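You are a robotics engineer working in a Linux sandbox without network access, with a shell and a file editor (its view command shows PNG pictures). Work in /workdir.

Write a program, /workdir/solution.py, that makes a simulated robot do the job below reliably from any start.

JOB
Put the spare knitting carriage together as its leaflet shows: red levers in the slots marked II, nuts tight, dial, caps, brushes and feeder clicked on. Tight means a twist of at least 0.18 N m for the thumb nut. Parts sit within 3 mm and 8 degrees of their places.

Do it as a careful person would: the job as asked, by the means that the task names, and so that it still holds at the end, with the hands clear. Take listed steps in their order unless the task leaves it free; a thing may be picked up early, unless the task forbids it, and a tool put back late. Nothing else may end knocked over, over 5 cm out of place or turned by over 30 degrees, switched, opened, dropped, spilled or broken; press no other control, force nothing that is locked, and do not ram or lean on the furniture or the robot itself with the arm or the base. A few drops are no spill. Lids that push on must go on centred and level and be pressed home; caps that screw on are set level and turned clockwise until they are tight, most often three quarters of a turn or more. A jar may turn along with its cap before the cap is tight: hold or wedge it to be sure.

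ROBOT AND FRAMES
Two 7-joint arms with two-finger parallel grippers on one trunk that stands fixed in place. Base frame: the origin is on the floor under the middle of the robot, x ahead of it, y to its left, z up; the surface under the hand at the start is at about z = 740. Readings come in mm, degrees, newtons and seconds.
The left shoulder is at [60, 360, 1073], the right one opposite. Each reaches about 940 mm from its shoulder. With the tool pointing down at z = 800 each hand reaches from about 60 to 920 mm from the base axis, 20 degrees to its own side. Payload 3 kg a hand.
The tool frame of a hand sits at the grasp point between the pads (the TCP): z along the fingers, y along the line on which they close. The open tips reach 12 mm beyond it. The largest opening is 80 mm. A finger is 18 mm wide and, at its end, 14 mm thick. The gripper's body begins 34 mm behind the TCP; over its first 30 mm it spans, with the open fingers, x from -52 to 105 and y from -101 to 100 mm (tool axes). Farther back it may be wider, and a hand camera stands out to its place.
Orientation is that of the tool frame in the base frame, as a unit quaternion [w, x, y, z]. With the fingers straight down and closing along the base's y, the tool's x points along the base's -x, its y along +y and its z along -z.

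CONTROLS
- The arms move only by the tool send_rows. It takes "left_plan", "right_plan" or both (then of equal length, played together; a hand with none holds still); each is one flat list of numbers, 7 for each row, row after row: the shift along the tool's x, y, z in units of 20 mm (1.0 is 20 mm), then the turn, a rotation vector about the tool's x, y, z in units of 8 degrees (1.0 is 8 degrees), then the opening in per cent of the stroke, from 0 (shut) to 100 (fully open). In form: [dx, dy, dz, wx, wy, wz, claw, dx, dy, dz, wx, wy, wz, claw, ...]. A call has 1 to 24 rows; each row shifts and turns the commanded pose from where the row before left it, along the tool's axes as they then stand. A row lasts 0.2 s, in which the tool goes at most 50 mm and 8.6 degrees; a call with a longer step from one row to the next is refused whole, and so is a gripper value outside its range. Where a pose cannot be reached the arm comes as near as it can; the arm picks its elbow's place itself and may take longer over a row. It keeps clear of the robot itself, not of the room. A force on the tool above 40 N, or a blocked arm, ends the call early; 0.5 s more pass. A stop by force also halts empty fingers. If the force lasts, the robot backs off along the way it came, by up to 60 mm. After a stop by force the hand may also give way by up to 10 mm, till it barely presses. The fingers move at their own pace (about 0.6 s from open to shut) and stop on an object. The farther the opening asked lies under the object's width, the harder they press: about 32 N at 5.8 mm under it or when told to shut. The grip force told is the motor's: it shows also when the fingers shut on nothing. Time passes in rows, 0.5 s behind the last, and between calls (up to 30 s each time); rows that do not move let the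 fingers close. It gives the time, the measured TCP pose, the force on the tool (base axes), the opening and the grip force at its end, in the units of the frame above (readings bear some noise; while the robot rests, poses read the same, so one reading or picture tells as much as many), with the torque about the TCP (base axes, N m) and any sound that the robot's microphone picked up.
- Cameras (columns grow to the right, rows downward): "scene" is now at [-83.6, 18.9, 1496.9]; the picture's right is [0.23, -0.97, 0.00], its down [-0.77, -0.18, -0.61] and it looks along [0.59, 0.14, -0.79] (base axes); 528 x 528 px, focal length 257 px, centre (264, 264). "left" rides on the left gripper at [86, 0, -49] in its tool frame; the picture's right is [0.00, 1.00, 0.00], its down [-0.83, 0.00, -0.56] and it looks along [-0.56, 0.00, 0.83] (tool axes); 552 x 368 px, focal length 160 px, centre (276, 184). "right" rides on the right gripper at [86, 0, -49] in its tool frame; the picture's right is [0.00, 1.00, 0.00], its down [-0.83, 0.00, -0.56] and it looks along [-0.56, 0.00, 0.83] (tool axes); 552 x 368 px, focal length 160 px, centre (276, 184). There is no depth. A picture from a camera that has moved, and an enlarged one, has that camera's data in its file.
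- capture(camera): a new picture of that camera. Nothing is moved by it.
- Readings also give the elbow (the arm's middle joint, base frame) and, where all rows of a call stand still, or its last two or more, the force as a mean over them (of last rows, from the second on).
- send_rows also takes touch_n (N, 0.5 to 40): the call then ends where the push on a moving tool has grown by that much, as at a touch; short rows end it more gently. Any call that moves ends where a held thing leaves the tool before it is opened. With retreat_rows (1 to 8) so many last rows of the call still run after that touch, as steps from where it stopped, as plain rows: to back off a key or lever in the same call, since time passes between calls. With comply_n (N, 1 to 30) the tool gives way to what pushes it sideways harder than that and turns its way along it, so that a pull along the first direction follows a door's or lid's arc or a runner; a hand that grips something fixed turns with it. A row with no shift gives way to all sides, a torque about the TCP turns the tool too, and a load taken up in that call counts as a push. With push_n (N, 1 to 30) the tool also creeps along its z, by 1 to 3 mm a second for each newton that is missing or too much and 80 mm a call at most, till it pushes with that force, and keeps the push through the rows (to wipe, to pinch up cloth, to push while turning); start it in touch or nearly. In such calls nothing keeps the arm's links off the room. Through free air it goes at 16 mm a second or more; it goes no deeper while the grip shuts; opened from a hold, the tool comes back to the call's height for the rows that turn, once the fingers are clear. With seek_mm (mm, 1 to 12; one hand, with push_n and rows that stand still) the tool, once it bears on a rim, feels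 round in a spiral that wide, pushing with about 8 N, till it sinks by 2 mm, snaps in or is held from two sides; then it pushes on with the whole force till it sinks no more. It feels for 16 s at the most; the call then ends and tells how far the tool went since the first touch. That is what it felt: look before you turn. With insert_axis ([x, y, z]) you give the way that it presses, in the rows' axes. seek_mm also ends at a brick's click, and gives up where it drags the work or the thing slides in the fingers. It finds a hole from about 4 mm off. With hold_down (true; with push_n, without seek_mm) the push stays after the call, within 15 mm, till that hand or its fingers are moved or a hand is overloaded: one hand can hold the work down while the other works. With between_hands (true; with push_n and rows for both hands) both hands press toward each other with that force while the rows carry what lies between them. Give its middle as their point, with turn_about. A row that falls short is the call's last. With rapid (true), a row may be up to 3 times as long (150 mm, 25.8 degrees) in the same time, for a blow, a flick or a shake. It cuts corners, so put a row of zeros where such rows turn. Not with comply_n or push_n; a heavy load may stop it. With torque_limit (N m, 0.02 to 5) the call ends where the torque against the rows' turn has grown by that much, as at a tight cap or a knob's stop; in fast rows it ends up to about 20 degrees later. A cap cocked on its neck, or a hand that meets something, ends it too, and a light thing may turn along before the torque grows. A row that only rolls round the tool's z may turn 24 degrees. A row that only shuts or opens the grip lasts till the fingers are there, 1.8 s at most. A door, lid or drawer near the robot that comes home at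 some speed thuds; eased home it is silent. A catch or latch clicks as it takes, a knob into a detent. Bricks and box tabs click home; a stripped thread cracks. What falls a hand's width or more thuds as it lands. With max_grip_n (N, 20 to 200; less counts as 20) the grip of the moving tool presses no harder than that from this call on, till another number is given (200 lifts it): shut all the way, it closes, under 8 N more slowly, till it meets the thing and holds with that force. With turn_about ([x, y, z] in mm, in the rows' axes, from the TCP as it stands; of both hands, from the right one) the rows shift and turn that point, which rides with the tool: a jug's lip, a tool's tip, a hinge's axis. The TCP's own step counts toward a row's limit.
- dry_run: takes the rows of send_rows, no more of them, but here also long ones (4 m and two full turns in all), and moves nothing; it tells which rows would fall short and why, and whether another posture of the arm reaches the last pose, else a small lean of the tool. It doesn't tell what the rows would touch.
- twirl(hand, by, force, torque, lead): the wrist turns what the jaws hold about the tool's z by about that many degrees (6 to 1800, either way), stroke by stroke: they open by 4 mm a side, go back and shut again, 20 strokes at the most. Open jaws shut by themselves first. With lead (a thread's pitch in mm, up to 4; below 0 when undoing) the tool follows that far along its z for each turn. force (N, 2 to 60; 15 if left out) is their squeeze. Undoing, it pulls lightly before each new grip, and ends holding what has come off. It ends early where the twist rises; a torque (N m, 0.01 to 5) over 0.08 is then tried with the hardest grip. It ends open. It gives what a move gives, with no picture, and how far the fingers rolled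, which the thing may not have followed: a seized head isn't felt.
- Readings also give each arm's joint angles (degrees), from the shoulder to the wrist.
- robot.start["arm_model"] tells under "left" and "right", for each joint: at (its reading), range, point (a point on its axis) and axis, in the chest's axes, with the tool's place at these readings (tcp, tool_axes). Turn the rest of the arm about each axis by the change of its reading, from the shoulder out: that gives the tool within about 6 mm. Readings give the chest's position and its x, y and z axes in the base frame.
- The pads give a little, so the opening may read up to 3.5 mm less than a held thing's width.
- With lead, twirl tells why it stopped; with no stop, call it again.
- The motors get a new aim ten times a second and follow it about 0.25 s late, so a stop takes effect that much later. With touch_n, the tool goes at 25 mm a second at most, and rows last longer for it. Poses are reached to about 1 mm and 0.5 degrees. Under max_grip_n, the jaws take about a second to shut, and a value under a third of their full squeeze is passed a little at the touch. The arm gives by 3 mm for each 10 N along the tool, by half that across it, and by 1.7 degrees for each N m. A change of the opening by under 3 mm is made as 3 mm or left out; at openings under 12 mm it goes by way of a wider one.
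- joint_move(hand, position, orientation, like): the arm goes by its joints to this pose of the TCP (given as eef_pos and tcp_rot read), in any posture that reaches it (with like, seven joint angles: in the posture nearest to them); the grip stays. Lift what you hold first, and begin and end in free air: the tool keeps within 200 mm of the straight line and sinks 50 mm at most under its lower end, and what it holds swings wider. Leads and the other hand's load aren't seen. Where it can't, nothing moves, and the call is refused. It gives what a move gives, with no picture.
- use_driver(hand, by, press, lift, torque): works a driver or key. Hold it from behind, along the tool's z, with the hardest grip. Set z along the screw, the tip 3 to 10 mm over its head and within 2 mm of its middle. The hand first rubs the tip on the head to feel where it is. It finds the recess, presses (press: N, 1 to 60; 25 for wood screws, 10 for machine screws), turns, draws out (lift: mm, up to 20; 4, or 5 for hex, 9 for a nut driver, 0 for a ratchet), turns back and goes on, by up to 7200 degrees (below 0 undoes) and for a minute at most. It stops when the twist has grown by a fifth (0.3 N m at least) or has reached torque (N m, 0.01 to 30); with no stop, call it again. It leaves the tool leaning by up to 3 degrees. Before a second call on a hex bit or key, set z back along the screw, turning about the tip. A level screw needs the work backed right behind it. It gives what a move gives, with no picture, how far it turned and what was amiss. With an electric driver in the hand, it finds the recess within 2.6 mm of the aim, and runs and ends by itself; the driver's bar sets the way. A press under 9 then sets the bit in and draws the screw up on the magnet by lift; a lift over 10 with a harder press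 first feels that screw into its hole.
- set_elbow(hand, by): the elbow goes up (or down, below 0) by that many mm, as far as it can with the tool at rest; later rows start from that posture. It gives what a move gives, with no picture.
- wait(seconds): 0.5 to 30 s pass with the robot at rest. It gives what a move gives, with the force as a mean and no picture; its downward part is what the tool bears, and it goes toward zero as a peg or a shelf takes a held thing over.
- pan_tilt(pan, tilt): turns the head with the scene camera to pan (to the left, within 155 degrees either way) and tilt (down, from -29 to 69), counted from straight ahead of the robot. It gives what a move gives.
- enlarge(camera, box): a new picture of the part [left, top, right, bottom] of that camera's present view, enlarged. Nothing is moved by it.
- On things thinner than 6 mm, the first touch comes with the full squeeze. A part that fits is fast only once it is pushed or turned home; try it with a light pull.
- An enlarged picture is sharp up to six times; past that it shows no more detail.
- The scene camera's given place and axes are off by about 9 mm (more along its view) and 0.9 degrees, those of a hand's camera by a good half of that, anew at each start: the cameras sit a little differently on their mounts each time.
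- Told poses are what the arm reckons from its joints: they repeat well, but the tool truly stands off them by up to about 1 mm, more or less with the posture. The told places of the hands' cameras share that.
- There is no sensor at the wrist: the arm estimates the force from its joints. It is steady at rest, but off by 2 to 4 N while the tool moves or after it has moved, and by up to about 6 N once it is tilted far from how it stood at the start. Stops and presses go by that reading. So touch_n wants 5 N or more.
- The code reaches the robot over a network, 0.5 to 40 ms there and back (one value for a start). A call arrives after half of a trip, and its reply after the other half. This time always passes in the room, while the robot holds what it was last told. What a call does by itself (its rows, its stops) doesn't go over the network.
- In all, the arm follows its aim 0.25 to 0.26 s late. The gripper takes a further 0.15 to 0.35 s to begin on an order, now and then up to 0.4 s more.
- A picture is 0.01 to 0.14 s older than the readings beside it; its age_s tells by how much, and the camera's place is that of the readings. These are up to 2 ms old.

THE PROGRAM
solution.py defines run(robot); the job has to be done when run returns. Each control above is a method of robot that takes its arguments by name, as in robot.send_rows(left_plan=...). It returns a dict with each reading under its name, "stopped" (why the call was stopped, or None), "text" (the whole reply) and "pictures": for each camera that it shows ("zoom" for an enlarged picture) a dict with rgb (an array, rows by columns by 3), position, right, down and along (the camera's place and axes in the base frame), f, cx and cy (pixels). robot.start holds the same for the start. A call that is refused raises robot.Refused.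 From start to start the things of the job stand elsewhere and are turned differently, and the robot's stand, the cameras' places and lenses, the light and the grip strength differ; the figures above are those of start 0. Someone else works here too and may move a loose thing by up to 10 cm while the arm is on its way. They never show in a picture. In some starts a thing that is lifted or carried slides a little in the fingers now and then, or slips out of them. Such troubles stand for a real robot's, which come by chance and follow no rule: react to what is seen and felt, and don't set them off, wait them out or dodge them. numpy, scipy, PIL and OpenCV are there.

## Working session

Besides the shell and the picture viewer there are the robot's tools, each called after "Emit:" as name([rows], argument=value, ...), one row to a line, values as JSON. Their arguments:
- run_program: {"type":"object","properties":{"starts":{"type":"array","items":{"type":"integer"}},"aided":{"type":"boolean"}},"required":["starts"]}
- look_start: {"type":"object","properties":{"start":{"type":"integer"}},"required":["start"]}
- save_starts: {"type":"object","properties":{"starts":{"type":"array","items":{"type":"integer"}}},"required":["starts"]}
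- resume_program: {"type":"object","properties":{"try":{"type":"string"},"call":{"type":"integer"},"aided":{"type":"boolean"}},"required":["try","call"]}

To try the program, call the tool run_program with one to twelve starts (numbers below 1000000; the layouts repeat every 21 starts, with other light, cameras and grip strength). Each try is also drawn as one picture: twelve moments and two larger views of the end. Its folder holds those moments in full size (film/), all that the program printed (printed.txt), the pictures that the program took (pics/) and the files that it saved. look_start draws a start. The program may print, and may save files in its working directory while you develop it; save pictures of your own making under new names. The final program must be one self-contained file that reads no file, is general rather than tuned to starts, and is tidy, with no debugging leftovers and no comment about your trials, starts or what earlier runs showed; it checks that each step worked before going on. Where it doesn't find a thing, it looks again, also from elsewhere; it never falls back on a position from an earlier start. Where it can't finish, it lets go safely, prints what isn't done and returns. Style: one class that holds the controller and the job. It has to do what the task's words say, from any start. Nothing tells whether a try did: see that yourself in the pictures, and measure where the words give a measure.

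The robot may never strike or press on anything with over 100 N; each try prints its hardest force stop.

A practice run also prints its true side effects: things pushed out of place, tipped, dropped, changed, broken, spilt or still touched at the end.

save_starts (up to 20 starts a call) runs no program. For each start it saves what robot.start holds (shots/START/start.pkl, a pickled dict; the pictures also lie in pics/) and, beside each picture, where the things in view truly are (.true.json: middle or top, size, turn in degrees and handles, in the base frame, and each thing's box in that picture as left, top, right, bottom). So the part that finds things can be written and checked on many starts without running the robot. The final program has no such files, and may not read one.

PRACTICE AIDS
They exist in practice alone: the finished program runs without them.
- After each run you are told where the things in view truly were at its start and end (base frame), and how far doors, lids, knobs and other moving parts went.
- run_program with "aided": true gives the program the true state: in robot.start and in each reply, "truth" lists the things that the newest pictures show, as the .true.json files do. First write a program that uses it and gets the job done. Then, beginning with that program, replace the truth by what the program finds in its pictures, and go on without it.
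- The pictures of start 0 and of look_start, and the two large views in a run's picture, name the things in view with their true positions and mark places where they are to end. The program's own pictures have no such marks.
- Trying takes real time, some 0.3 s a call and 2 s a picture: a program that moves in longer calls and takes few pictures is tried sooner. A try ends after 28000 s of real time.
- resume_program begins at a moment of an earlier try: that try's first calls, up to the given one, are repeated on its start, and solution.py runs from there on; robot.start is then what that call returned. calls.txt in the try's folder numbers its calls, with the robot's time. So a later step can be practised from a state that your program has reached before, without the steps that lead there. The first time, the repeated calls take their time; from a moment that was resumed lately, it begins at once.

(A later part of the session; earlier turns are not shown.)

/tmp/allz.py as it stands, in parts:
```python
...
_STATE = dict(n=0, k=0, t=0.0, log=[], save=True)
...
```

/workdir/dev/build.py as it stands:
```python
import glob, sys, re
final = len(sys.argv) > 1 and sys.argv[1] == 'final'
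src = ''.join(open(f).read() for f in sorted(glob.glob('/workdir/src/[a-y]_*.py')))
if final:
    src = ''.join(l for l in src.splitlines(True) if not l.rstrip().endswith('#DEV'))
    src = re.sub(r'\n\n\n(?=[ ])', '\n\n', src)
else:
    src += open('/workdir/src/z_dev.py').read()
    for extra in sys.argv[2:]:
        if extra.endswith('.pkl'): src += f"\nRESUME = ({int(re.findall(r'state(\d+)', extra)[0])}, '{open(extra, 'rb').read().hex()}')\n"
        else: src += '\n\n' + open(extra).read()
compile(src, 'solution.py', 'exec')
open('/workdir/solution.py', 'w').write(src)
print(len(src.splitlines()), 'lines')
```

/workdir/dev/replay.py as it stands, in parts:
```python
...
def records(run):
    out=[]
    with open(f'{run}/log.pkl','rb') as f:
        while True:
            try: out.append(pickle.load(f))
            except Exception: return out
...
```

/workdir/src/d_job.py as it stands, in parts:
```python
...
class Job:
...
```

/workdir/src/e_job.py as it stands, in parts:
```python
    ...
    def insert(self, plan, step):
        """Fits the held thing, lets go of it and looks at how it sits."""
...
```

Emit:
run_program(starts=[49,63,64,65,66,67,69,71])

```text
start 49: the program ran to its end; ended at 1097 s after 661 calls; force stops 0; side effects: none; picture: runs/032_start49/film.png
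truly, at the start (base frame, mm): raising cam middle [482.0, 220.0, 747.0], turned 146.0 degrees; stitch cam middle [402.0, -131.0, 747.0], turned -81.0 degrees; stitch cam middle [881.0, -92.0, 747.0], turned -125.0 degrees; loose hold lever middle [378.0, 56.0, 756.0], turned 25.0 degrees; loose slip lever middle [891.0, -192.0, 756.0], turned -131.0 degrees; loose hold lever middle [499.0, 5.0, 756.0], turned 25.0 degrees; loose slip lever middle [733.0, -65.0, 756.0], turned 74.0 degrees; carriage cover middle [615.0, 491.0, 759.0], turned -95.0 degrees; dial ring middle [602.0, -243.0, 744.0], turned -27.0 degrees; loose carriage handle middle [863.0, 521.0, 766.0], turned 82.0 degrees; counter tripper middle [741.0, -272.0, 749.0], turned 177.0 degrees; sinker plate middle [394.0, 459.0, 758.0], turned 76.0 degrees; numbered dial middle [699.0, -350.0, 748.0], turned -39.0 degrees; handle cap middle [384.0, -226.0, 748.0], turned 129.0 degrees; handle cap middle [448.0, 113.0, 748.0], turned 124.0 degrees; thumb nut middle [400.0, -41.0, 750.0], turned -18.0 degrees
truly, at the end (base frame, mm): raising cam middle [694.0, 149.0, 769.0], turned -90.0 degrees; stitch cam middle [633.0, 185.0, 769.0], turned -90.0 degrees; stitch cam middle [633.0, 113.0, 769.0], turned -90.0 degrees; loose hold lever middle [630.0, 61.0, 778.0], turned -90.0 degrees; loose slip lever middle [700.0, 61.0, 778.0], turned -90.0 degrees; loose hold lever middle [630.0, 237.0, 778.0], turned 90.0 degrees; loose slip lever middle [699.0, 237.0, 778.0], turned 90.0 degrees; carriage cover middle [663.0, 149.0, 781.0], turned -90.0 degrees; dial ring middle [639.0, 149.0, 790.0], turned -70.0 degrees; loose carriage handle middle [675.0, 149.0, 812.0], turned 90.0 degrees; counter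 tripper middle [716.0, 149.0, 795.0], turned -90.0 degrees; sinker plate middle [555.0, 150.0, 769.0], turned -90.0 degrees; numbered dial middle [639.0, 149.0, 803.0], turned -65.0 degrees; handle cap middle [675.0, 217.0, 802.0], turned 176.0 degrees; handle cap middle [675.0, 81.0, 802.0], turned 126.0 degrees; thumb nut middle [568.0, 192.0, 774.0], turned -1.0 degrees
The carriage is put together.

start 63: the program ran to its end; ended at 1196 s after 696 calls; force stops 0; side effects: none; picture: runs/032_start63/film.png
truly, at the start (base frame, mm): raising cam middle [416.0, 254.0, 747.0], turned -22.0 degrees; stitch cam middle [773.0, -197.0, 747.0], turned -87.0 degrees; stitch cam middle [681.0, -240.0, 747.0], turned 146.0 degrees; loose hold lever middle [385.0, 178.0, 756.0], turned 108.0 degrees; loose slip lever middle [481.0, 133.0, 756.0], turned -137.0 degrees; loose hold lever middle [584.0, -265.0, 756.0], turned -127.0 degrees; loose slip lever middle [345.0, -201.0, 756.0], turned 67.0 degrees; carriage cover middle [640.0, 480.0, 759.0], turned 96.0 degrees; dial ring middle [484.0, -66.0, 744.0], turned -177.0 degrees; loose carriage handle middle [836.0, 477.0, 766.0], turned 4.0 degrees; counter tripper middle [653.0, -128.0, 749.0], turned -28.0 degrees; sinker plate middle [366.0, 454.0, 749.0], turned 149.0 degrees; numbered dial middle [840.0, -310.0, 748.0], turned 138.0 degrees; handle cap middle [393.0, -94.0, 748.0], turned 140.0 degrees; handle cap middle [461.0, -232.0, 748.0], turned -3.0 degrees; thumb nut middle [393.0, 86.0, 750.0], turned 41.0 degrees
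truly, at the end (base frame, mm): raising cam middle [692.0, 149.0, 769.0], turned -90.0 degrees; stitch cam middle [632.0, 186.0, 769.0], turned -90.0 degrees; stitch cam middle [632.0, 113.0, 769.0], turned -90.0 degrees; loose slip lever middle [698.0, 62.0, 778.0], turned -90.0 degrees; loose hold lever middle [629.0, 62.0, 778.0], turned -90.0 degrees; carriage cover middle [662.0, 149.0, 781.0], turned -90.0 degrees; dial ring middle [638.0, 149.0, 790.0], turned -104.0 degrees; loose carriage handle middle [674.0, 149.0, 812.0], turned -90.0 degrees; counter tripper middle [714.0, 149.0, 795.0], turned -90.0 degrees; sinker plate middle [555.0, 149.0, 769.0], turned -90.0 degrees; numbered dial middle [638.0, 149.0, 803.0], turned 85.0 degrees; handle cap middle [674.0, 81.0, 802.0], turned 171.0 degrees; handle cap middle [674.0, 217.0, 802.0], turned 26.0 degrees; thumb nut middle [567.0, 192.0, 774.0], turned 60.0 degrees; brush wheel middle [543.0, 230.0, 774.0], turned 167.0 degrees; thumb nut middle [567.0, 106.0, 774.0], turned 21.0 degrees
153  269s TROUBLE fit a slip lever - the fingers did not close well on the slip lever
279  484s DROPPED the dial slipped out of the fingers [713.40 -21.30 818.40]
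The carriage is put together.

start 64: the program ran to its end; ended at 1206 s after 705 calls; force stops 0; side effects: none; picture: runs/032_start64/film.png
truly, at the start (base frame, mm): raising cam middle [546.0, 39.0, 747.0], turned 146.0 degrees; stitch cam middle [442.0, -243.0, 747.0], turned 166.0 degrees; stitch cam middle [455.0, -165.0, 747.0], turned 26.0 degrees; loose hold lever middle [410.0, 60.0, 756.0], turned -37.0 degrees; loose slip lever middle [539.0, -85.0, 756.0], turned -91.0 degrees; loose hold lever middle [479.0, 44.0, 756.0], turned -87.0 degrees; loose slip lever middle [879.0, -38.0, 756.0], turned 170.0 degrees; carriage cover middle [679.0, 599.0, 759.0], turned 93.0 degrees; dial ring middle [385.0, 145.0, 744.0], turned -16.0 degrees; loose carriage handle middle [864.0, 553.0, 766.0], turned -164.0 degrees; counter tripper middle [725.0, 7.0, 749.0], turned 9.0 degrees; sinker plate middle [410.0, 385.0, 747.0], turned -102.0 degrees; numbered dial middle [296.0, -115.0, 748.0], turned -57.0 degrees; handle cap middle [634.0, -11.0, 748.0], turned 102.0 degrees; handle cap middle [538.0, -151.0, 748.0], turned -28.0 degrees; thumb nut middle [766.0, -143.0, 750.0], turned -36.0 degrees
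truly, at the end (base frame, mm): raising cam middle [693.0, 249.0, 769.0], turned -90.0 degrees; stitch cam middle [633.0, 214.0, 769.0], turned -90.0 degrees; loose hold lever middle [629.0, 337.0, 778.0], turned 90.0 degrees; loose slip lever middle [699.0, 337.0, 778.0], turned 90.0 degrees; loose hold lever middle [629.0, 161.0, 778.0], turned -90.0 degrees; loose slip lever middle [699.0, 162.0, 778.0], turned -90.0 degrees; carriage cover middle [662.0, 250.0, 781.0], turned -90.0 degrees; dial ring middle [638.0, 249.0, 790.0], turned 41.0 degrees; loose carriage handle middle [674.0, 250.0, 812.0], turned 90.0 degrees; counter tripper middle [714.0, 249.0, 795.0], turned -90.0 degrees; sinker plate middle [555.0, 250.0, 769.0], turned -90.0 degrees; numbered dial middle [639.0, 250.0, 803.0], turned 37.0 degrees; handle cap middle [675.0, 318.0, 802.0], turned 121.0 degrees; handle cap middle [675.0, 182.0, 802.0], turned 1.0 degrees; thumb nut middle [568.0, 293.0, 774.0], turned -6.0 degrees; brush wheel middle [544.0, 331.0, 774.0], turned 38.0 degrees
211  371s DROPPED the cover slipped out of the fingers [667.20 528.90 823.90]
The carriage is put together.

start 65: the program ran to its end; ended at 1173 s after 697 calls; force stops 0; side effects: none; picture: runs/032_start65/film.png
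truly, at the start (base frame, mm): raising cam middle [475.0, -53.0, 747.0], turned -24.0 degrees; stitch cam middle [387.0, -161.0, 747.0], turned -35.0 degrees; stitch cam middle [562.0, -157.0, 747.0], turned 97.0 degrees; loose hold lever middle [813.0, -10.0, 756.0], turned 86.0 degrees; loose slip lever middle [564.0, -239.0, 756.0], turned -133.0 degrees; loose hold lever middle [886.0, -181.0, 756.0], turned 9.0 degrees; loose slip lever middle [847.0, -404.0, 756.0], turned 142.0 degrees; carriage cover middle [679.0, 444.0, 759.0], turned -86.0 degrees; dial ring middle [637.0, -220.0, 744.0], turned 85.0 degrees; loose carriage handle middle [930.0, 427.0, 766.0], turned 136.0 degrees; counter tripper middle [620.0, -301.0, 749.0], turned 27.0 degrees; sinker plate middle [425.0, 323.0, 753.0], turned 27.0 degrees; numbered dial middle [719.0, -421.0, 748.0], turned -25.0 degrees; handle cap middle [816.0, 175.0, 748.0], turned 96.0 degrees; handle cap middle [399.0, -261.0, 748.0], turned -139.0 degrees; thumb nut middle [511.0, 137.0, 750.0], turned -38.0 degrees
truly, at the end (base frame, mm): raising cam middle [743.0, 99.0, 769.0], turned -90.0 degrees; stitch cam middle [683.0, 63.0, 769.0], turned -90.0 degrees; loose hold lever middle [679.0, 187.0, 778.0], turned 90.0 degrees; loose slip lever middle [749.0, 187.0, 778.0], turned 90.0 degrees; loose hold lever middle [679.0, 11.0, 778.0], turned -90.0 degrees; loose slip lever middle [749.0, 11.0, 778.0], turned -90.0 degrees; carriage cover middle [713.0, 99.0, 781.0], turned -90.0 degrees; dial ring middle [688.0, 99.0, 790.0], turned 41.0 degrees; loose carriage handle middle [724.0, 99.0, 812.0], turned 90.0 degrees; counter tripper middle [765.0, 100.0, 795.0], turned -90.0 degrees; sinker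 plate middle [605.0, 100.0, 769.0], turned -90.0 degrees; numbered dial middle [689.0, 99.0, 803.0], turned -56.0 degrees; handle cap middle [725.0, 31.0, 802.0], turned 80.0 degrees; handle cap middle [725.0, 167.0, 802.0], turned -96.0 degrees; thumb nut middle [618.0, 142.0, 774.0], turned -25.0 degrees; brush wheel middle [593.0, 180.0, 774.0], turned -180.0 degrees
The carriage is put together.

start 66: the program ran to its end; ended at 1250 s after 712 calls; force stops 0; side effects: none; picture: runs/032_start66/film.png
truly, at the start (base frame, mm): raising cam middle [493.0, -220.0, 747.0], turned -73.0 degrees; stitch cam middle [750.0, -140.0, 747.0], turned 158.0 degrees; stitch cam middle [394.0, -111.0, 747.0], turned 170.0 degrees; loose hold lever middle [609.0, -100.0, 756.0], turned -120.0 degrees; loose slip lever middle [405.0, 61.0, 756.0], turned 99.0 degrees; loose hold lever middle [821.0, -165.0, 756.0], turned -58.0 degrees; loose slip lever middle [403.0, -239.0, 756.0], turned -91.0 degrees; carriage cover middle [675.0, 540.0, 759.0], turned 85.0 degrees; dial ring middle [536.0, -73.0, 744.0], turned 113.0 degrees; loose carriage handle middle [854.0, 479.0, 766.0], turned -8.0 degrees; counter tripper middle [718.0, -227.0, 749.0], turned 99.0 degrees; sinker plate middle [404.0, 445.0, 757.0], turned -58.0 degrees; numbered dial middle [906.0, -192.0, 748.0], turned 80.0 degrees; handle cap middle [708.0, -285.0, 748.0], turned -71.0 degrees; handle cap middle [550.0, -283.0, 748.0], turned 107.0 degrees; thumb nut middle [485.0, 23.0, 750.0], turned -23.0 degrees
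truly, at the end (base frame, mm): stitch cam middle [632.0, 113.0, 769.0], turned -90.0 degrees; loose hold lever middle [629.0, 237.0, 778.0], turned 90.0 degrees; loose hold lever middle [629.0, 62.0, 778.0], turned -90.0 degrees; loose slip lever middle [699.0, 62.0, 778.0], turned -91.0 degrees; carriage cover middle [662.0, 149.0, 781.0], turned -90.0 degrees; dial ring middle [639.0, 149.0, 790.0], turned -171.0 degrees; loose carriage handle middle [675.0, 149.0, 812.0], turned -90.0 degrees; counter tripper middle [715.0, 148.0, 795.0], turned -90.0 degrees; sinker plate middle [555.0, 150.0, 769.0], turned -90.0 degrees; numbered dial middle [639.0, 150.0, 803.0], turned 59.0 degrees; handle cap middle [675.0, 82.0, 802.0], turned -54.0 degrees; thumb nut middle [568.0, 107.0, 774.0], turned -21.0 degrees; brush wheel middle [544.0, 231.0, 774.0], turned -103.0 degrees; thumb nut middle [568.0, 193.0, 774.0], turned 105.0 degrees; brush wheel middle [545.0, 69.0, 774.0], turned -7.0 degrees; yarn feeder middle [542.0, 150.0, 778.0], turned -63.0 degrees
The carriage is put together.

start 67: the program ran to its end; ended at 1376 s after 822 calls; force stops 0; side effects: none; picture: runs/032_start67/film.png
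truly, at the start (base frame, mm): raising cam middle [419.0, 127.0, 747.0], turned -114.0 degrees; stitch cam middle [748.0, -204.0, 747.0], turned 124.0 degrees; stitch cam middle [497.0, -133.0, 747.0], turned 25.0 degrees; loose hold lever middle [758.0, 119.0, 756.0], turned 117.0 degrees; loose slip lever middle [687.0, -182.0, 756.0], turned -99.0 degrees; loose hold lever middle [856.0, -244.0, 756.0], turned 35.0 degrees; loose slip lever middle [811.0, -313.0, 756.0], turned -110.0 degrees; carriage cover middle [687.0, 481.0, 759.0], turned -107.0 degrees; dial ring middle [483.0, -20.0, 744.0], turned -144.0 degrees; loose carriage handle middle [877.0, 497.0, 766.0], turned -107.0 degrees; counter tripper middle [608.0, -63.0, 749.0], turned -165.0 degrees; sinker plate middle [368.0, 350.0, 749.0], turned 90.0 degrees; numbered dial middle [887.0, -117.0, 748.0], turned -11.0 degrees; handle cap middle [583.0, -12.0, 748.0], turned 37.0 degrees; handle cap middle [486.0, 62.0, 748.0], turned -45.0 degrees; thumb nut middle [755.0, 195.0, 750.0], turned 139.0 degrees
truly, at the end (base frame, mm): stitch cam middle [633.0, 115.0, 769.0], turned -91.0 degrees; stitch cam middle [634.0, 186.0, 769.0], turned -90.0 degrees; loose hold lever middle [630.0, 63.0, 778.0], turned -90.0 degrees; loose slip lever middle [699.0, 63.0, 778.0], turned -90.0 degrees; loose hold lever middle [631.0, 238.0, 778.0], turned 90.0 degrees; loose slip lever middle [699.0, 238.0, 778.0], turned 90.0 degrees; carriage cover middle [663.0, 151.0, 781.0], turned -90.0 degrees; dial ring middle [640.0, 151.0, 790.0], turned -70.0 degrees; loose carriage handle middle [675.0, 151.0, 812.0], turned -90.0 degrees; counter tripper middle [715.0, 151.0, 795.0], turned -90.0 degrees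; sinker plate middle [556.0, 151.0, 769.0], turned -90.0 degrees; numbered dial middle [639.0, 150.0, 803.0], turned 47.0 degrees; handle cap middle [675.0, 82.0, 802.0], turned 53.0 degrees; handle cap middle [675.0, 218.0, 802.0], turned -30.0 degrees; thumb nut middle [568.0, 108.0, 774.0], turned 121.0 degrees; brush wheel middle [544.0, 70.0, 774.0], turned -59.0 degrees
249  442s DROPPED the slip lever slipped out of the fingers [702.60 47.90 806.20]
The carriage is put together.

start 69: the program ran to its end; ended at 1221 s after 707 calls; force stops 0; side effects: none; picture: runs/032_start69/film.png
truly, at the start (base frame, mm): raising cam middle [423.0, 174.0, 747.0], turned -57.0 degrees; stitch cam middle [487.0, 36.0, 747.0], turned -65.0 degrees; stitch cam middle [472.0, -42.0, 747.0], turned 141.0 degrees; loose hold lever middle [619.0, -133.0, 756.0], turned -160.0 degrees; loose slip lever middle [545.0, -36.0, 756.0], turned 69.0 degrees; loose hold lever middle [442.0, 107.0, 756.0], turned -164.0 degrees; loose slip lever middle [563.0, 80.0, 756.0], turned -165.0 degrees; carriage cover middle [682.0, 557.0, 759.0], turned -72.0 degrees; dial ring middle [650.0, 27.0, 744.0], turned -75.0 degrees; loose carriage handle middle [841.0, 644.0, 766.0], turned -65.0 degrees; counter tripper middle [690.0, -179.0, 749.0], turned 76.0 degrees; sinker plate middle [423.0, 369.0, 747.0], turned 75.0 degrees; numbered dial middle [322.0, 31.0, 748.0], turned 59.0 degrees; handle cap middle [744.0, 0.0, 748.0], turned 106.0 degrees; handle cap middle [567.0, -158.0, 748.0], turned -20.0 degrees; thumb nut middle [624.0, -182.0, 750.0], turned -161.0 degrees
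truly, at the end (base frame, mm): raising cam middle [693.0, 250.0, 769.0], turned -90.0 degrees; stitch cam middle [633.0, 285.0, 769.0], turned -90.0 degrees; stitch cam middle [633.0, 214.0, 769.0], turned -90.0 degrees; loose hold lever middle [629.0, 162.0, 778.0], turned -90.0 degrees; loose slip lever middle [699.0, 338.0, 778.0], turned 90.0 degrees; loose hold lever middle [631.0, 338.0, 778.0], turned 90.0 degrees; loose slip lever middle [698.0, 162.0, 778.0], turned -90.0 degrees; carriage cover middle [663.0, 249.0, 781.0], turned -91.0 degrees; dial ring middle [639.0, 250.0, 790.0], turned -15.0 degrees; loose carriage handle middle [674.0, 249.0, 812.0], turned -91.0 degrees; counter tripper middle [715.0, 248.0, 795.0], turned -91.0 degrees; sinker plate middle [556.0, 251.0, 769.0], turned -91.0 degrees; numbered dial middle [639.0, 250.0, 803.0], turned 135.0 degrees; handle cap middle [675.0, 182.0, 802.0], turned 148.0 degrees; handle cap middle [675.0, 318.0, 802.0], turned 10.0 degrees; thumb nut middle [568.0, 294.0, 774.0], turned -138.0 degrees
151  276s DROPPED the hold lever slipped out of the fingers [608.60 -99.80 796.20]
The carriage is put together.

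start 71: the program ran to its end; ended at 1192 s after 704 calls; force stops 0; side effects: none; picture: runs/032_start71/film.png
truly, at the start (base frame, mm): raising cam middle [563.0, -108.0, 747.0], turned 53.0 degrees; stitch cam middle [580.0, -42.0, 747.0], turned 12.0 degrees; stitch cam middle [460.0, -85.0, 747.0], turned -164.0 degrees; loose hold lever middle [486.0, -351.0, 756.0], turned -82.0 degrees; loose slip lever middle [766.0, 168.0, 756.0], turned 87.0 degrees; loose hold lever middle [770.0, -196.0, 756.0], turned -111.0 degrees; loose slip lever middle [743.0, -355.0, 756.0], turned 120.0 degrees; carriage cover middle [621.0, 432.0, 759.0], turned -70.0 degrees; dial ring middle [490.0, -174.0, 744.0], turned 1.0 degrees; loose carriage handle middle [863.0, 492.0, 766.0], turned 90.0 degrees; counter tripper middle [691.0, -34.0, 749.0], turned 2.0 degrees; sinker plate middle [386.0, 339.0, 755.0], turned 29.0 degrees; numbered dial middle [665.0, -333.0, 748.0], turned 128.0 degrees; handle cap middle [712.0, -198.0, 748.0], turned -84.0 degrees; handle cap middle [645.0, -98.0, 748.0], turned -109.0 degrees; thumb nut middle [772.0, -284.0, 750.0], turned 32.0 degrees
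truly, at the end (base frame, mm): raising cam middle [693.0, 149.0, 769.0], turned -90.0 degrees; stitch cam middle [633.0, 113.0, 769.0], turned -90.0 degrees; stitch cam middle [632.0, 186.0, 769.0], turned -90.0 degrees; loose hold lever middle [629.0, 61.0, 778.0], turned -89.0 degrees; loose slip lever middle [698.0, 237.0, 778.0], turned 90.0 degrees; loose hold lever middle [629.0, 238.0, 778.0], turned 90.0 degrees; loose slip lever middle [699.0, 61.0, 778.0], turned -90.0 degrees; carriage cover middle [663.0, 149.0, 781.0], turned -90.0 degrees; dial ring middle [638.0, 149.0, 790.0], turned 87.0 degrees; loose carriage handle middle [674.0, 149.0, 812.0], turned 90.0 degrees; counter tripper middle [715.0, 148.0, 795.0], turned -90.0 degrees; sinker plate middle [555.0, 150.0, 769.0], turned -90.0 degrees; numbered dial middle [639.0, 149.0, 803.0], turned 95.0 degrees; handle cap middle [675.0, 81.0, 802.0], turned -69.0 degrees; handle cap middle [675.0, 217.0, 802.0], turned -78.0 degrees; thumb nut middle [568.0, 192.0, 774.0], turned 104.0 degrees
253  426s DROPPED the ring slipped out of the fingers [547.10 -50.00 792.00]
The carriage is put together.
```

```bash
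cd /workdir; for s in 49 63 64 65 66 67 69 71; do echo "== $s"; grep -E "TROUBLE|DROPPED|bad grasp|REFUSED|MAKE ROOM|PUSH|LOST|LOCATED|pushed to|END" runs/032_start$s/notes.txt | cut -c1-200; done; grep -A30 DROPPED runs/032_start67/notes.txt | grep -E "MOVE|LOCATED" | cut -c1-200 | head
```

```text
== 49
661 1097s END real 1340.72 cpu 147.23
== 63
150  266s bad grasp touch  [0.03 -0.58 13.46]
153  269s TROUBLE fit a slip lever - the fingers did not close well on the slip lever
173  310s LOCATED slip lever 0.98 tilt 0.35 yaw -23.27 [346.43 -200.09 756.67]
279  484s DROPPED the dial slipped out of the fingers [713.40 -21.30 818.40]
297  517s LOCATED dial 1.00 tilt 1.01 yaw 28.30 [735.55 -45.14 749.17]
696 1196s END real 1513.58 cpu 193.57
== 64
211  371s DROPPED the cover slipped out of the fingers [667.20 528.90 823.90]
229  410s LOCATED cover 0.90 tilt 0.14 yaw 168.54 [672.83 567.96 758.70]
705 1206s END real 1503.55 cpu 189.87
== 65
697 1173s END real 1427.91 cpu 153.15
== 66
167  308s LOCATED hold lever 0.97 tilt 0.93 yaw -179.67 [629.36 62.33 777.57]
416  738s LOCATED sinker plate 0.93 tilt 0.80 yaw 0.04 [556.24 150.08 769.10]
712 1250s END real 1657.44 cpu 212.16
== 67
101  192s LOCATED stitch cam 1.06 tilt 0.66 yaw -139.09 [701.99 -270.36 748.02]
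249  442s DROPPED the slip lever slipped out of the fingers [702.60 47.90 806.20]
267  478s LOCATED slip lever 0.94 tilt 1.41 yaw -179.91 [698.86 61.08 778.14]
822 1376s END real 1715.33 cpu 201.11
== 69
104  200s LOCATED raising cam 1.05 tilt 0.45 yaw -146.17 [472.78 147.04 747.91]
151  276s DROPPED the hold lever slipped out of the fingers [608.60 -99.80 796.20]
171  314s LOCATED hold lever 0.99 tilt 0.80 yaw 109.79 [629.07 -130.06 756.41]
707 1220s END real 1582.06 cpu 209.74
== 71
253  426s DROPPED the ring slipped out of the fingers [547.10 -50.00 792.00]
268  454s LOCATED ring 1.00 tilt 0.22 yaw 15.54 [525.11 -99.57 744.64]
704 1192s END real 1468.33 cpu 161.46
267  478s LOCATED slip lever 0.94 tilt 1.41 yaw -179.91 [698.86 61.08 778.14]
267  478s MOVE 6 slip lever fetch right cost 16.25 [0 0 0] from [699.16 61.34 762.15] to [695.00 -80.00 740.52] tilts 1.41 0.00
282  509s MOVE 6 slip lever fit left cost 2.21 [0 0 0] from [695.00 -80.00 740.52] to [699.49 61.56 762.55] tilts 0.00 0.02
302  538s MOVE 7 cover fit left cost 1.64 [0 0 0] from [665.00 488.36 740.55] to [638.82 148.85 762.52] tilts 0.01 0.02
320  567s MOVE 8 tripper fit left cost 1.40 [0 0 0] from [607.18 -54.31 740.52] to [707.72 149.39 786.54] tilts 0.00 0.02
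```

```bash
cd /workdir && cat dev/x_drop.py; sed -n '/ 14[0-9] /,/ 153 /p' runs/032_start63/notes.txt | cut -c1-220 | tail -6; sed -n 146,152p runs/032_start63/calls.txt; python3 - <<'E'
import sys; sys.path.insert(0,'/workdir/dev')
from replay import *
r=records('/workdir/runs/032_start63')
for k in range(145,152):
    n,a,rep=r[k]
    print(k,n,{x:y for x,y in a.items() if 'plan' not in x}, *( [rep.get(h+s) for h in ('left',) for s in ('_eef_pos','_contact_force','_joint angles','_elbow')] if 'left_eef_pos' in rep else []), rep.get('stopped'))
E
```

```text
_STATE['limit'] = 4500
_RNG = dict()


def inject(job, hand, path, load):
    """Practice only: lets the part go on its way, to try the recovery."""
    rng = _RNG.setdefault('rng', np.random.default_rng(int(abs(job.base[0, 3] * 1e4)) % 100000 + SEED))
    if not load or load.get('injected') or len(path) < 8 or rng.random() > CHANCE.get(load['kind'], 0.5):
        return
    load['injected'] = True
    k = max(3, int(len(path) * rng.uniform(0.55, 1.0)) - 3)
    up, pitch = rng.uniform(5, 25), rng.uniform(-22, 22)
    big = KINDS[load['kind']]['size'] > 100
    bent = [lifted(T, up) @ pose(turn=(0, pitch * (0.3 if big else 1), 0)) for T in path[k:k + 5]]
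    if not job.in_reach(hand, path[:k] + bent):
        return
    job.move(hand, path[:k:2] + [lifted(path[k], up), bent[0]], 25)
    note('INJECT', load['kind'], 'at', apply(inv(job.base), job.tcp(hand)[:3, 3]), 'pitch', pitch)
    job.claw[hand] = min(80, job.width(hand) + 10)
    job.send(hand, job.still(hand, 1) + job.rows(hand, bent[1:], 25))
    job.set_claw(hand, 0)
    raise Dropped('injected')


SEED, CHANCE = 0, {'cover': 0.3, 'ring': 0.3, 'sinker plate': 0.4}
146 256.6 s send_rows
147 261.6 s send_rows
148 261.6 s enlarge
149 263.4 s send_rows
150 265.6 s send_rows
151 266.7 s send_rows
152 268.1 s send_rows
145 dry_run {} None
146 send_rows {} [457.0, 146.2, 955.7] [2.3, -0.3, 1.5] [-13.6, -8.6, 42.4, 144.9, 8.6, 41.6, -91.3] [85.9, 308.8, 1395.1] None
147 send_rows {} [339.9, -213.5, 825.0] [1.3, -0.7, -1.1] [24.6, 46.1, 43.2, 104.4, -42.2, 47.2, -115.5] [280.8, 196.2, 1248.9] None
148 enlarge {'camera': 'left', 'box': [208, 160, 316, 232]} None
149 send_rows {} [340.0, -214.0, 805.8] [1.5, 0.2, 0.8] [25.9, 47.8, 41.4, 104.0, -43.4, 45.1, -113.0] [284.0, 190.9, 1238.8] None
150 send_rows {'touch_n': 9} [340.2, -215.0, 783.1] [1.6, 0.4, 1.7] [27.3, 50.3, 39.5, 102.9, -44.9, 43.7, -112.2] [288.0, 182.9, 1226.0] stopped in row 8 (left hand): the force on the tool changed by as much as was asked; the commanded pose now lies on the row's line, as far along as the tool got
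151 send_rows {} [340.1, -214.0, 783.2] [1.4, 0.9, 0.4] [27.2, 50.1, 39.6, 103.1, -44.9, 43.5, -112.2] [288.1, 184.1, 1226.8] None
```

```bash
cd /workdir && cat > dev/x_stop.py <<'E'
_all_tasks = Job.tasks
def _tasks(self):
    _STATE.setdefault('first', len(self.fitted))
    if len(self.fitted) < _STATE['first'] + MORE:
        yield from _all_tasks(self)
Job.tasks = _tasks
MORE = 1
E
python3 dev/build.py dev dev/x_stop.py runs/030_start49/state088.pkl
```

```text
2338 lines
```

Emit:
resume_program(try="030_start49", call=88)

```text
start 49: the program ran to its end; ended at 364 s after 85 calls; force stops 0; side effects: none; picture: runs/033_start49/film.png
truly, at the start (base frame, mm): raising cam middle [482.0, 220.0, 747.0], turned 146.0 degrees; stitch cam middle [402.0, -131.0, 747.0], turned -81.0 degrees; stitch cam middle [881.0, -92.0, 747.0], turned -125.0 degrees; loose hold lever middle [378.0, 56.0, 756.0], turned 25.0 degrees; loose slip lever middle [891.0, -192.0, 756.0], turned -131.0 degrees; loose hold lever middle [499.0, 5.0, 756.0], turned 25.0 degrees; loose slip lever middle [733.0, -65.0, 756.0], turned 74.0 degrees; carriage cover middle [615.0, 491.0, 759.0], turned -95.0 degrees; dial ring middle [602.0, -243.0, 744.0], turned -27.0 degrees; loose carriage handle middle [863.0, 521.0, 766.0], turned 82.0 degrees; counter tripper middle [741.0, -272.0, 749.0], turned 177.0 degrees; sinker plate middle [394.0, 459.0, 758.0], turned 76.0 degrees; numbered dial middle [699.0, -350.0, 748.0], turned -39.0 degrees; handle cap middle [384.0, -226.0, 748.0], turned 129.0 degrees; handle cap middle [448.0, 113.0, 748.0], turned 124.0 degrees; thumb nut middle [400.0, -41.0, 750.0], turned -18.0 degrees
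truly, at the end (base frame, mm): raising cam middle [482.0, 220.0, 747.0], turned 146.0 degrees; stitch cam middle [633.0, 186.0, 769.0], turned -91.0 degrees; stitch cam middle [633.0, 114.0, 769.0], turned -90.0 degrees; loose hold lever middle [378.0, 56.0, 756.0], turned 25.0 degrees; loose slip lever middle [891.0, -192.0, 756.0], turned -131.0 degrees; loose hold lever middle [499.0, 5.0, 756.0], turned 25.0 degrees; loose slip lever middle [733.0, -65.0, 756.0], turned 74.0 degrees; carriage cover middle [615.0, 491.0, 759.0], turned -95.0 degrees; dial ring middle [602.0, -243.0, 744.0], turned -27.0 degrees; loose carriage handle middle [863.0, 521.0, 766.0], turned 82.0 degrees; counter tripper middle [741.0, -272.0, 749.0], turned 177.0 degrees; sinker plate middle [394.0, 459.0, 758.0], turned 76.0 degrees; numbered dial middle [699.0, -350.0, 748.0], turned -39.0 degrees; handle cap middle [384.0, -226.0, 748.0], turned 129.0 degrees; handle cap middle [448.0, 113.0, 748.0], turned 124.0 degrees; thumb nut middle [400.0, -41.0, 750.0], turned -18.0 degrees
The carriage is put together.
```

```bash
cd /workdir && grep -vE "leads|start " runs/033_start49/notes.txt | cut -c1-200
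```

```text
 88    0s base [639.40 149.94 761.92] 0.01 leaflet [135.20 44.66 -22.00] 0.74
 88    0s stock 19 ring(604,-243) cap(449,113) dial(700,-350) nut(612,-159) cap(385,-226) stitch cam(948,-147) raising cam(483,220) nut(401,-40) tripper(742,-264) hold lever(500,5) hold lever(379,57) 
 88    0s PUSH stitch cam right located True cost 86.13 [909.83 -194.12 769.18] [-26.75 -6.40 -1.00] up [0.00 -0.00 1.00]
 93  203s pushed to [883.70 -200.50 768.80]  
113  242s LOCATED stitch cam 1.05 tilt 0.12 yaw -38.89 [924.95 -153.07 747.42]
113  242s PUSH stitch cam right located True cost 91.58 [912.63 -202.45 769.69] [-51.16 20.20 -1.00] up [0.00 -0.00 1.00]
119  273s pushed to [863.10 -183.90 769.60]  
139  306s LOCATED stitch cam 1.05 tilt 0.92 yaw -39.00 [881.04 -136.25 747.42]
139  306s MOVE 1 stitch cam fetch right cost 28.80 [-28 0 0] from [881.04 -136.25 739.92] to [695.00 -155.00 739.92] tilts 0.00 0.00
142  317s sight score 0.97 share 1.00 moved [-0.52 0.16 -0.47] tilt 0.01
146  323s closed 27.30 of 28 at [0.05 -1.01 -0.17] F [0.10 0.60 2.50] 38.40
149  330s put down [0.18 0.31 -0.17] [-1.10 0.90 3.60] 27.30  
153  337s MOVE 1 stitch cam fit right cost 2.57 [0 0 0] from [695.00 -155.00 739.92] to [633.41 113.94 761.92] tilts 0.00 0.01
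156  339s sight score 0.96 share 1.00 moved [0.25 0.35 -0.24] tilt 0.01
160  345s closed 27.00 of 28 at [-0.65 -0.05 -0.68] F [-0.10 0.90 1.40] 37.90
161  345s held [1.00 1.00] vs plan [-0.17 0.44 -0.28] [0.36 -0.12 0.25]
164  351s slide 0.21 [0.10 -0.08 -0.05] [-0.17 -0.21 -0.08] scores 2.00 [1.93 1.93 1.93 1.93 0.98 1.08 1.24] width 27.00
165  351s carriage [-0.22 0.23 -0.16] -0.21 share 0.85
167  355s down [-0.23 -0.21 -0.74] F [0.60 2.00 3.30] w 27.00  
171  359s seated [-0.19 0.07] 0.02 share 0.99 score 1.00
173  364s END real 138.86 cpu 52.01
```

```bash
cd /workdir && sed -i 's/rng.uniform(0.55, 1.0)/rng.uniform(0.35, 1.0)/; s/rng.uniform(5, 25), rng.uniform(-22, 22)/rng.uniform(0, 16), rng.uniform(-16, 16)/; s/CHANCE.get(load\[.kind.\], 0.5)/CHANCE.get(load["kind"], 0.45)/' dev/x_drop.py && grep -n "uniform\|CHANCE" dev/x_drop.py && cp -r src dev/src_v8 && python3 dev/build.py dev dev/x_drop.py
```

```text
8:    if not load or load.get('injected') or len(path) < 8 or rng.random() > CHANCE.get(load["kind"], 0.45):
11:    k = max(3, int(len(path) * rng.uniform(0.35, 1.0)) - 3)
12:    up, pitch = rng.uniform(0, 16), rng.uniform(-16, 16)
25:SEED, CHANCE = 0, {'cover': 0.3, 'ring': 0.3, 'sinker plate': 0.4}
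2354 lines
```

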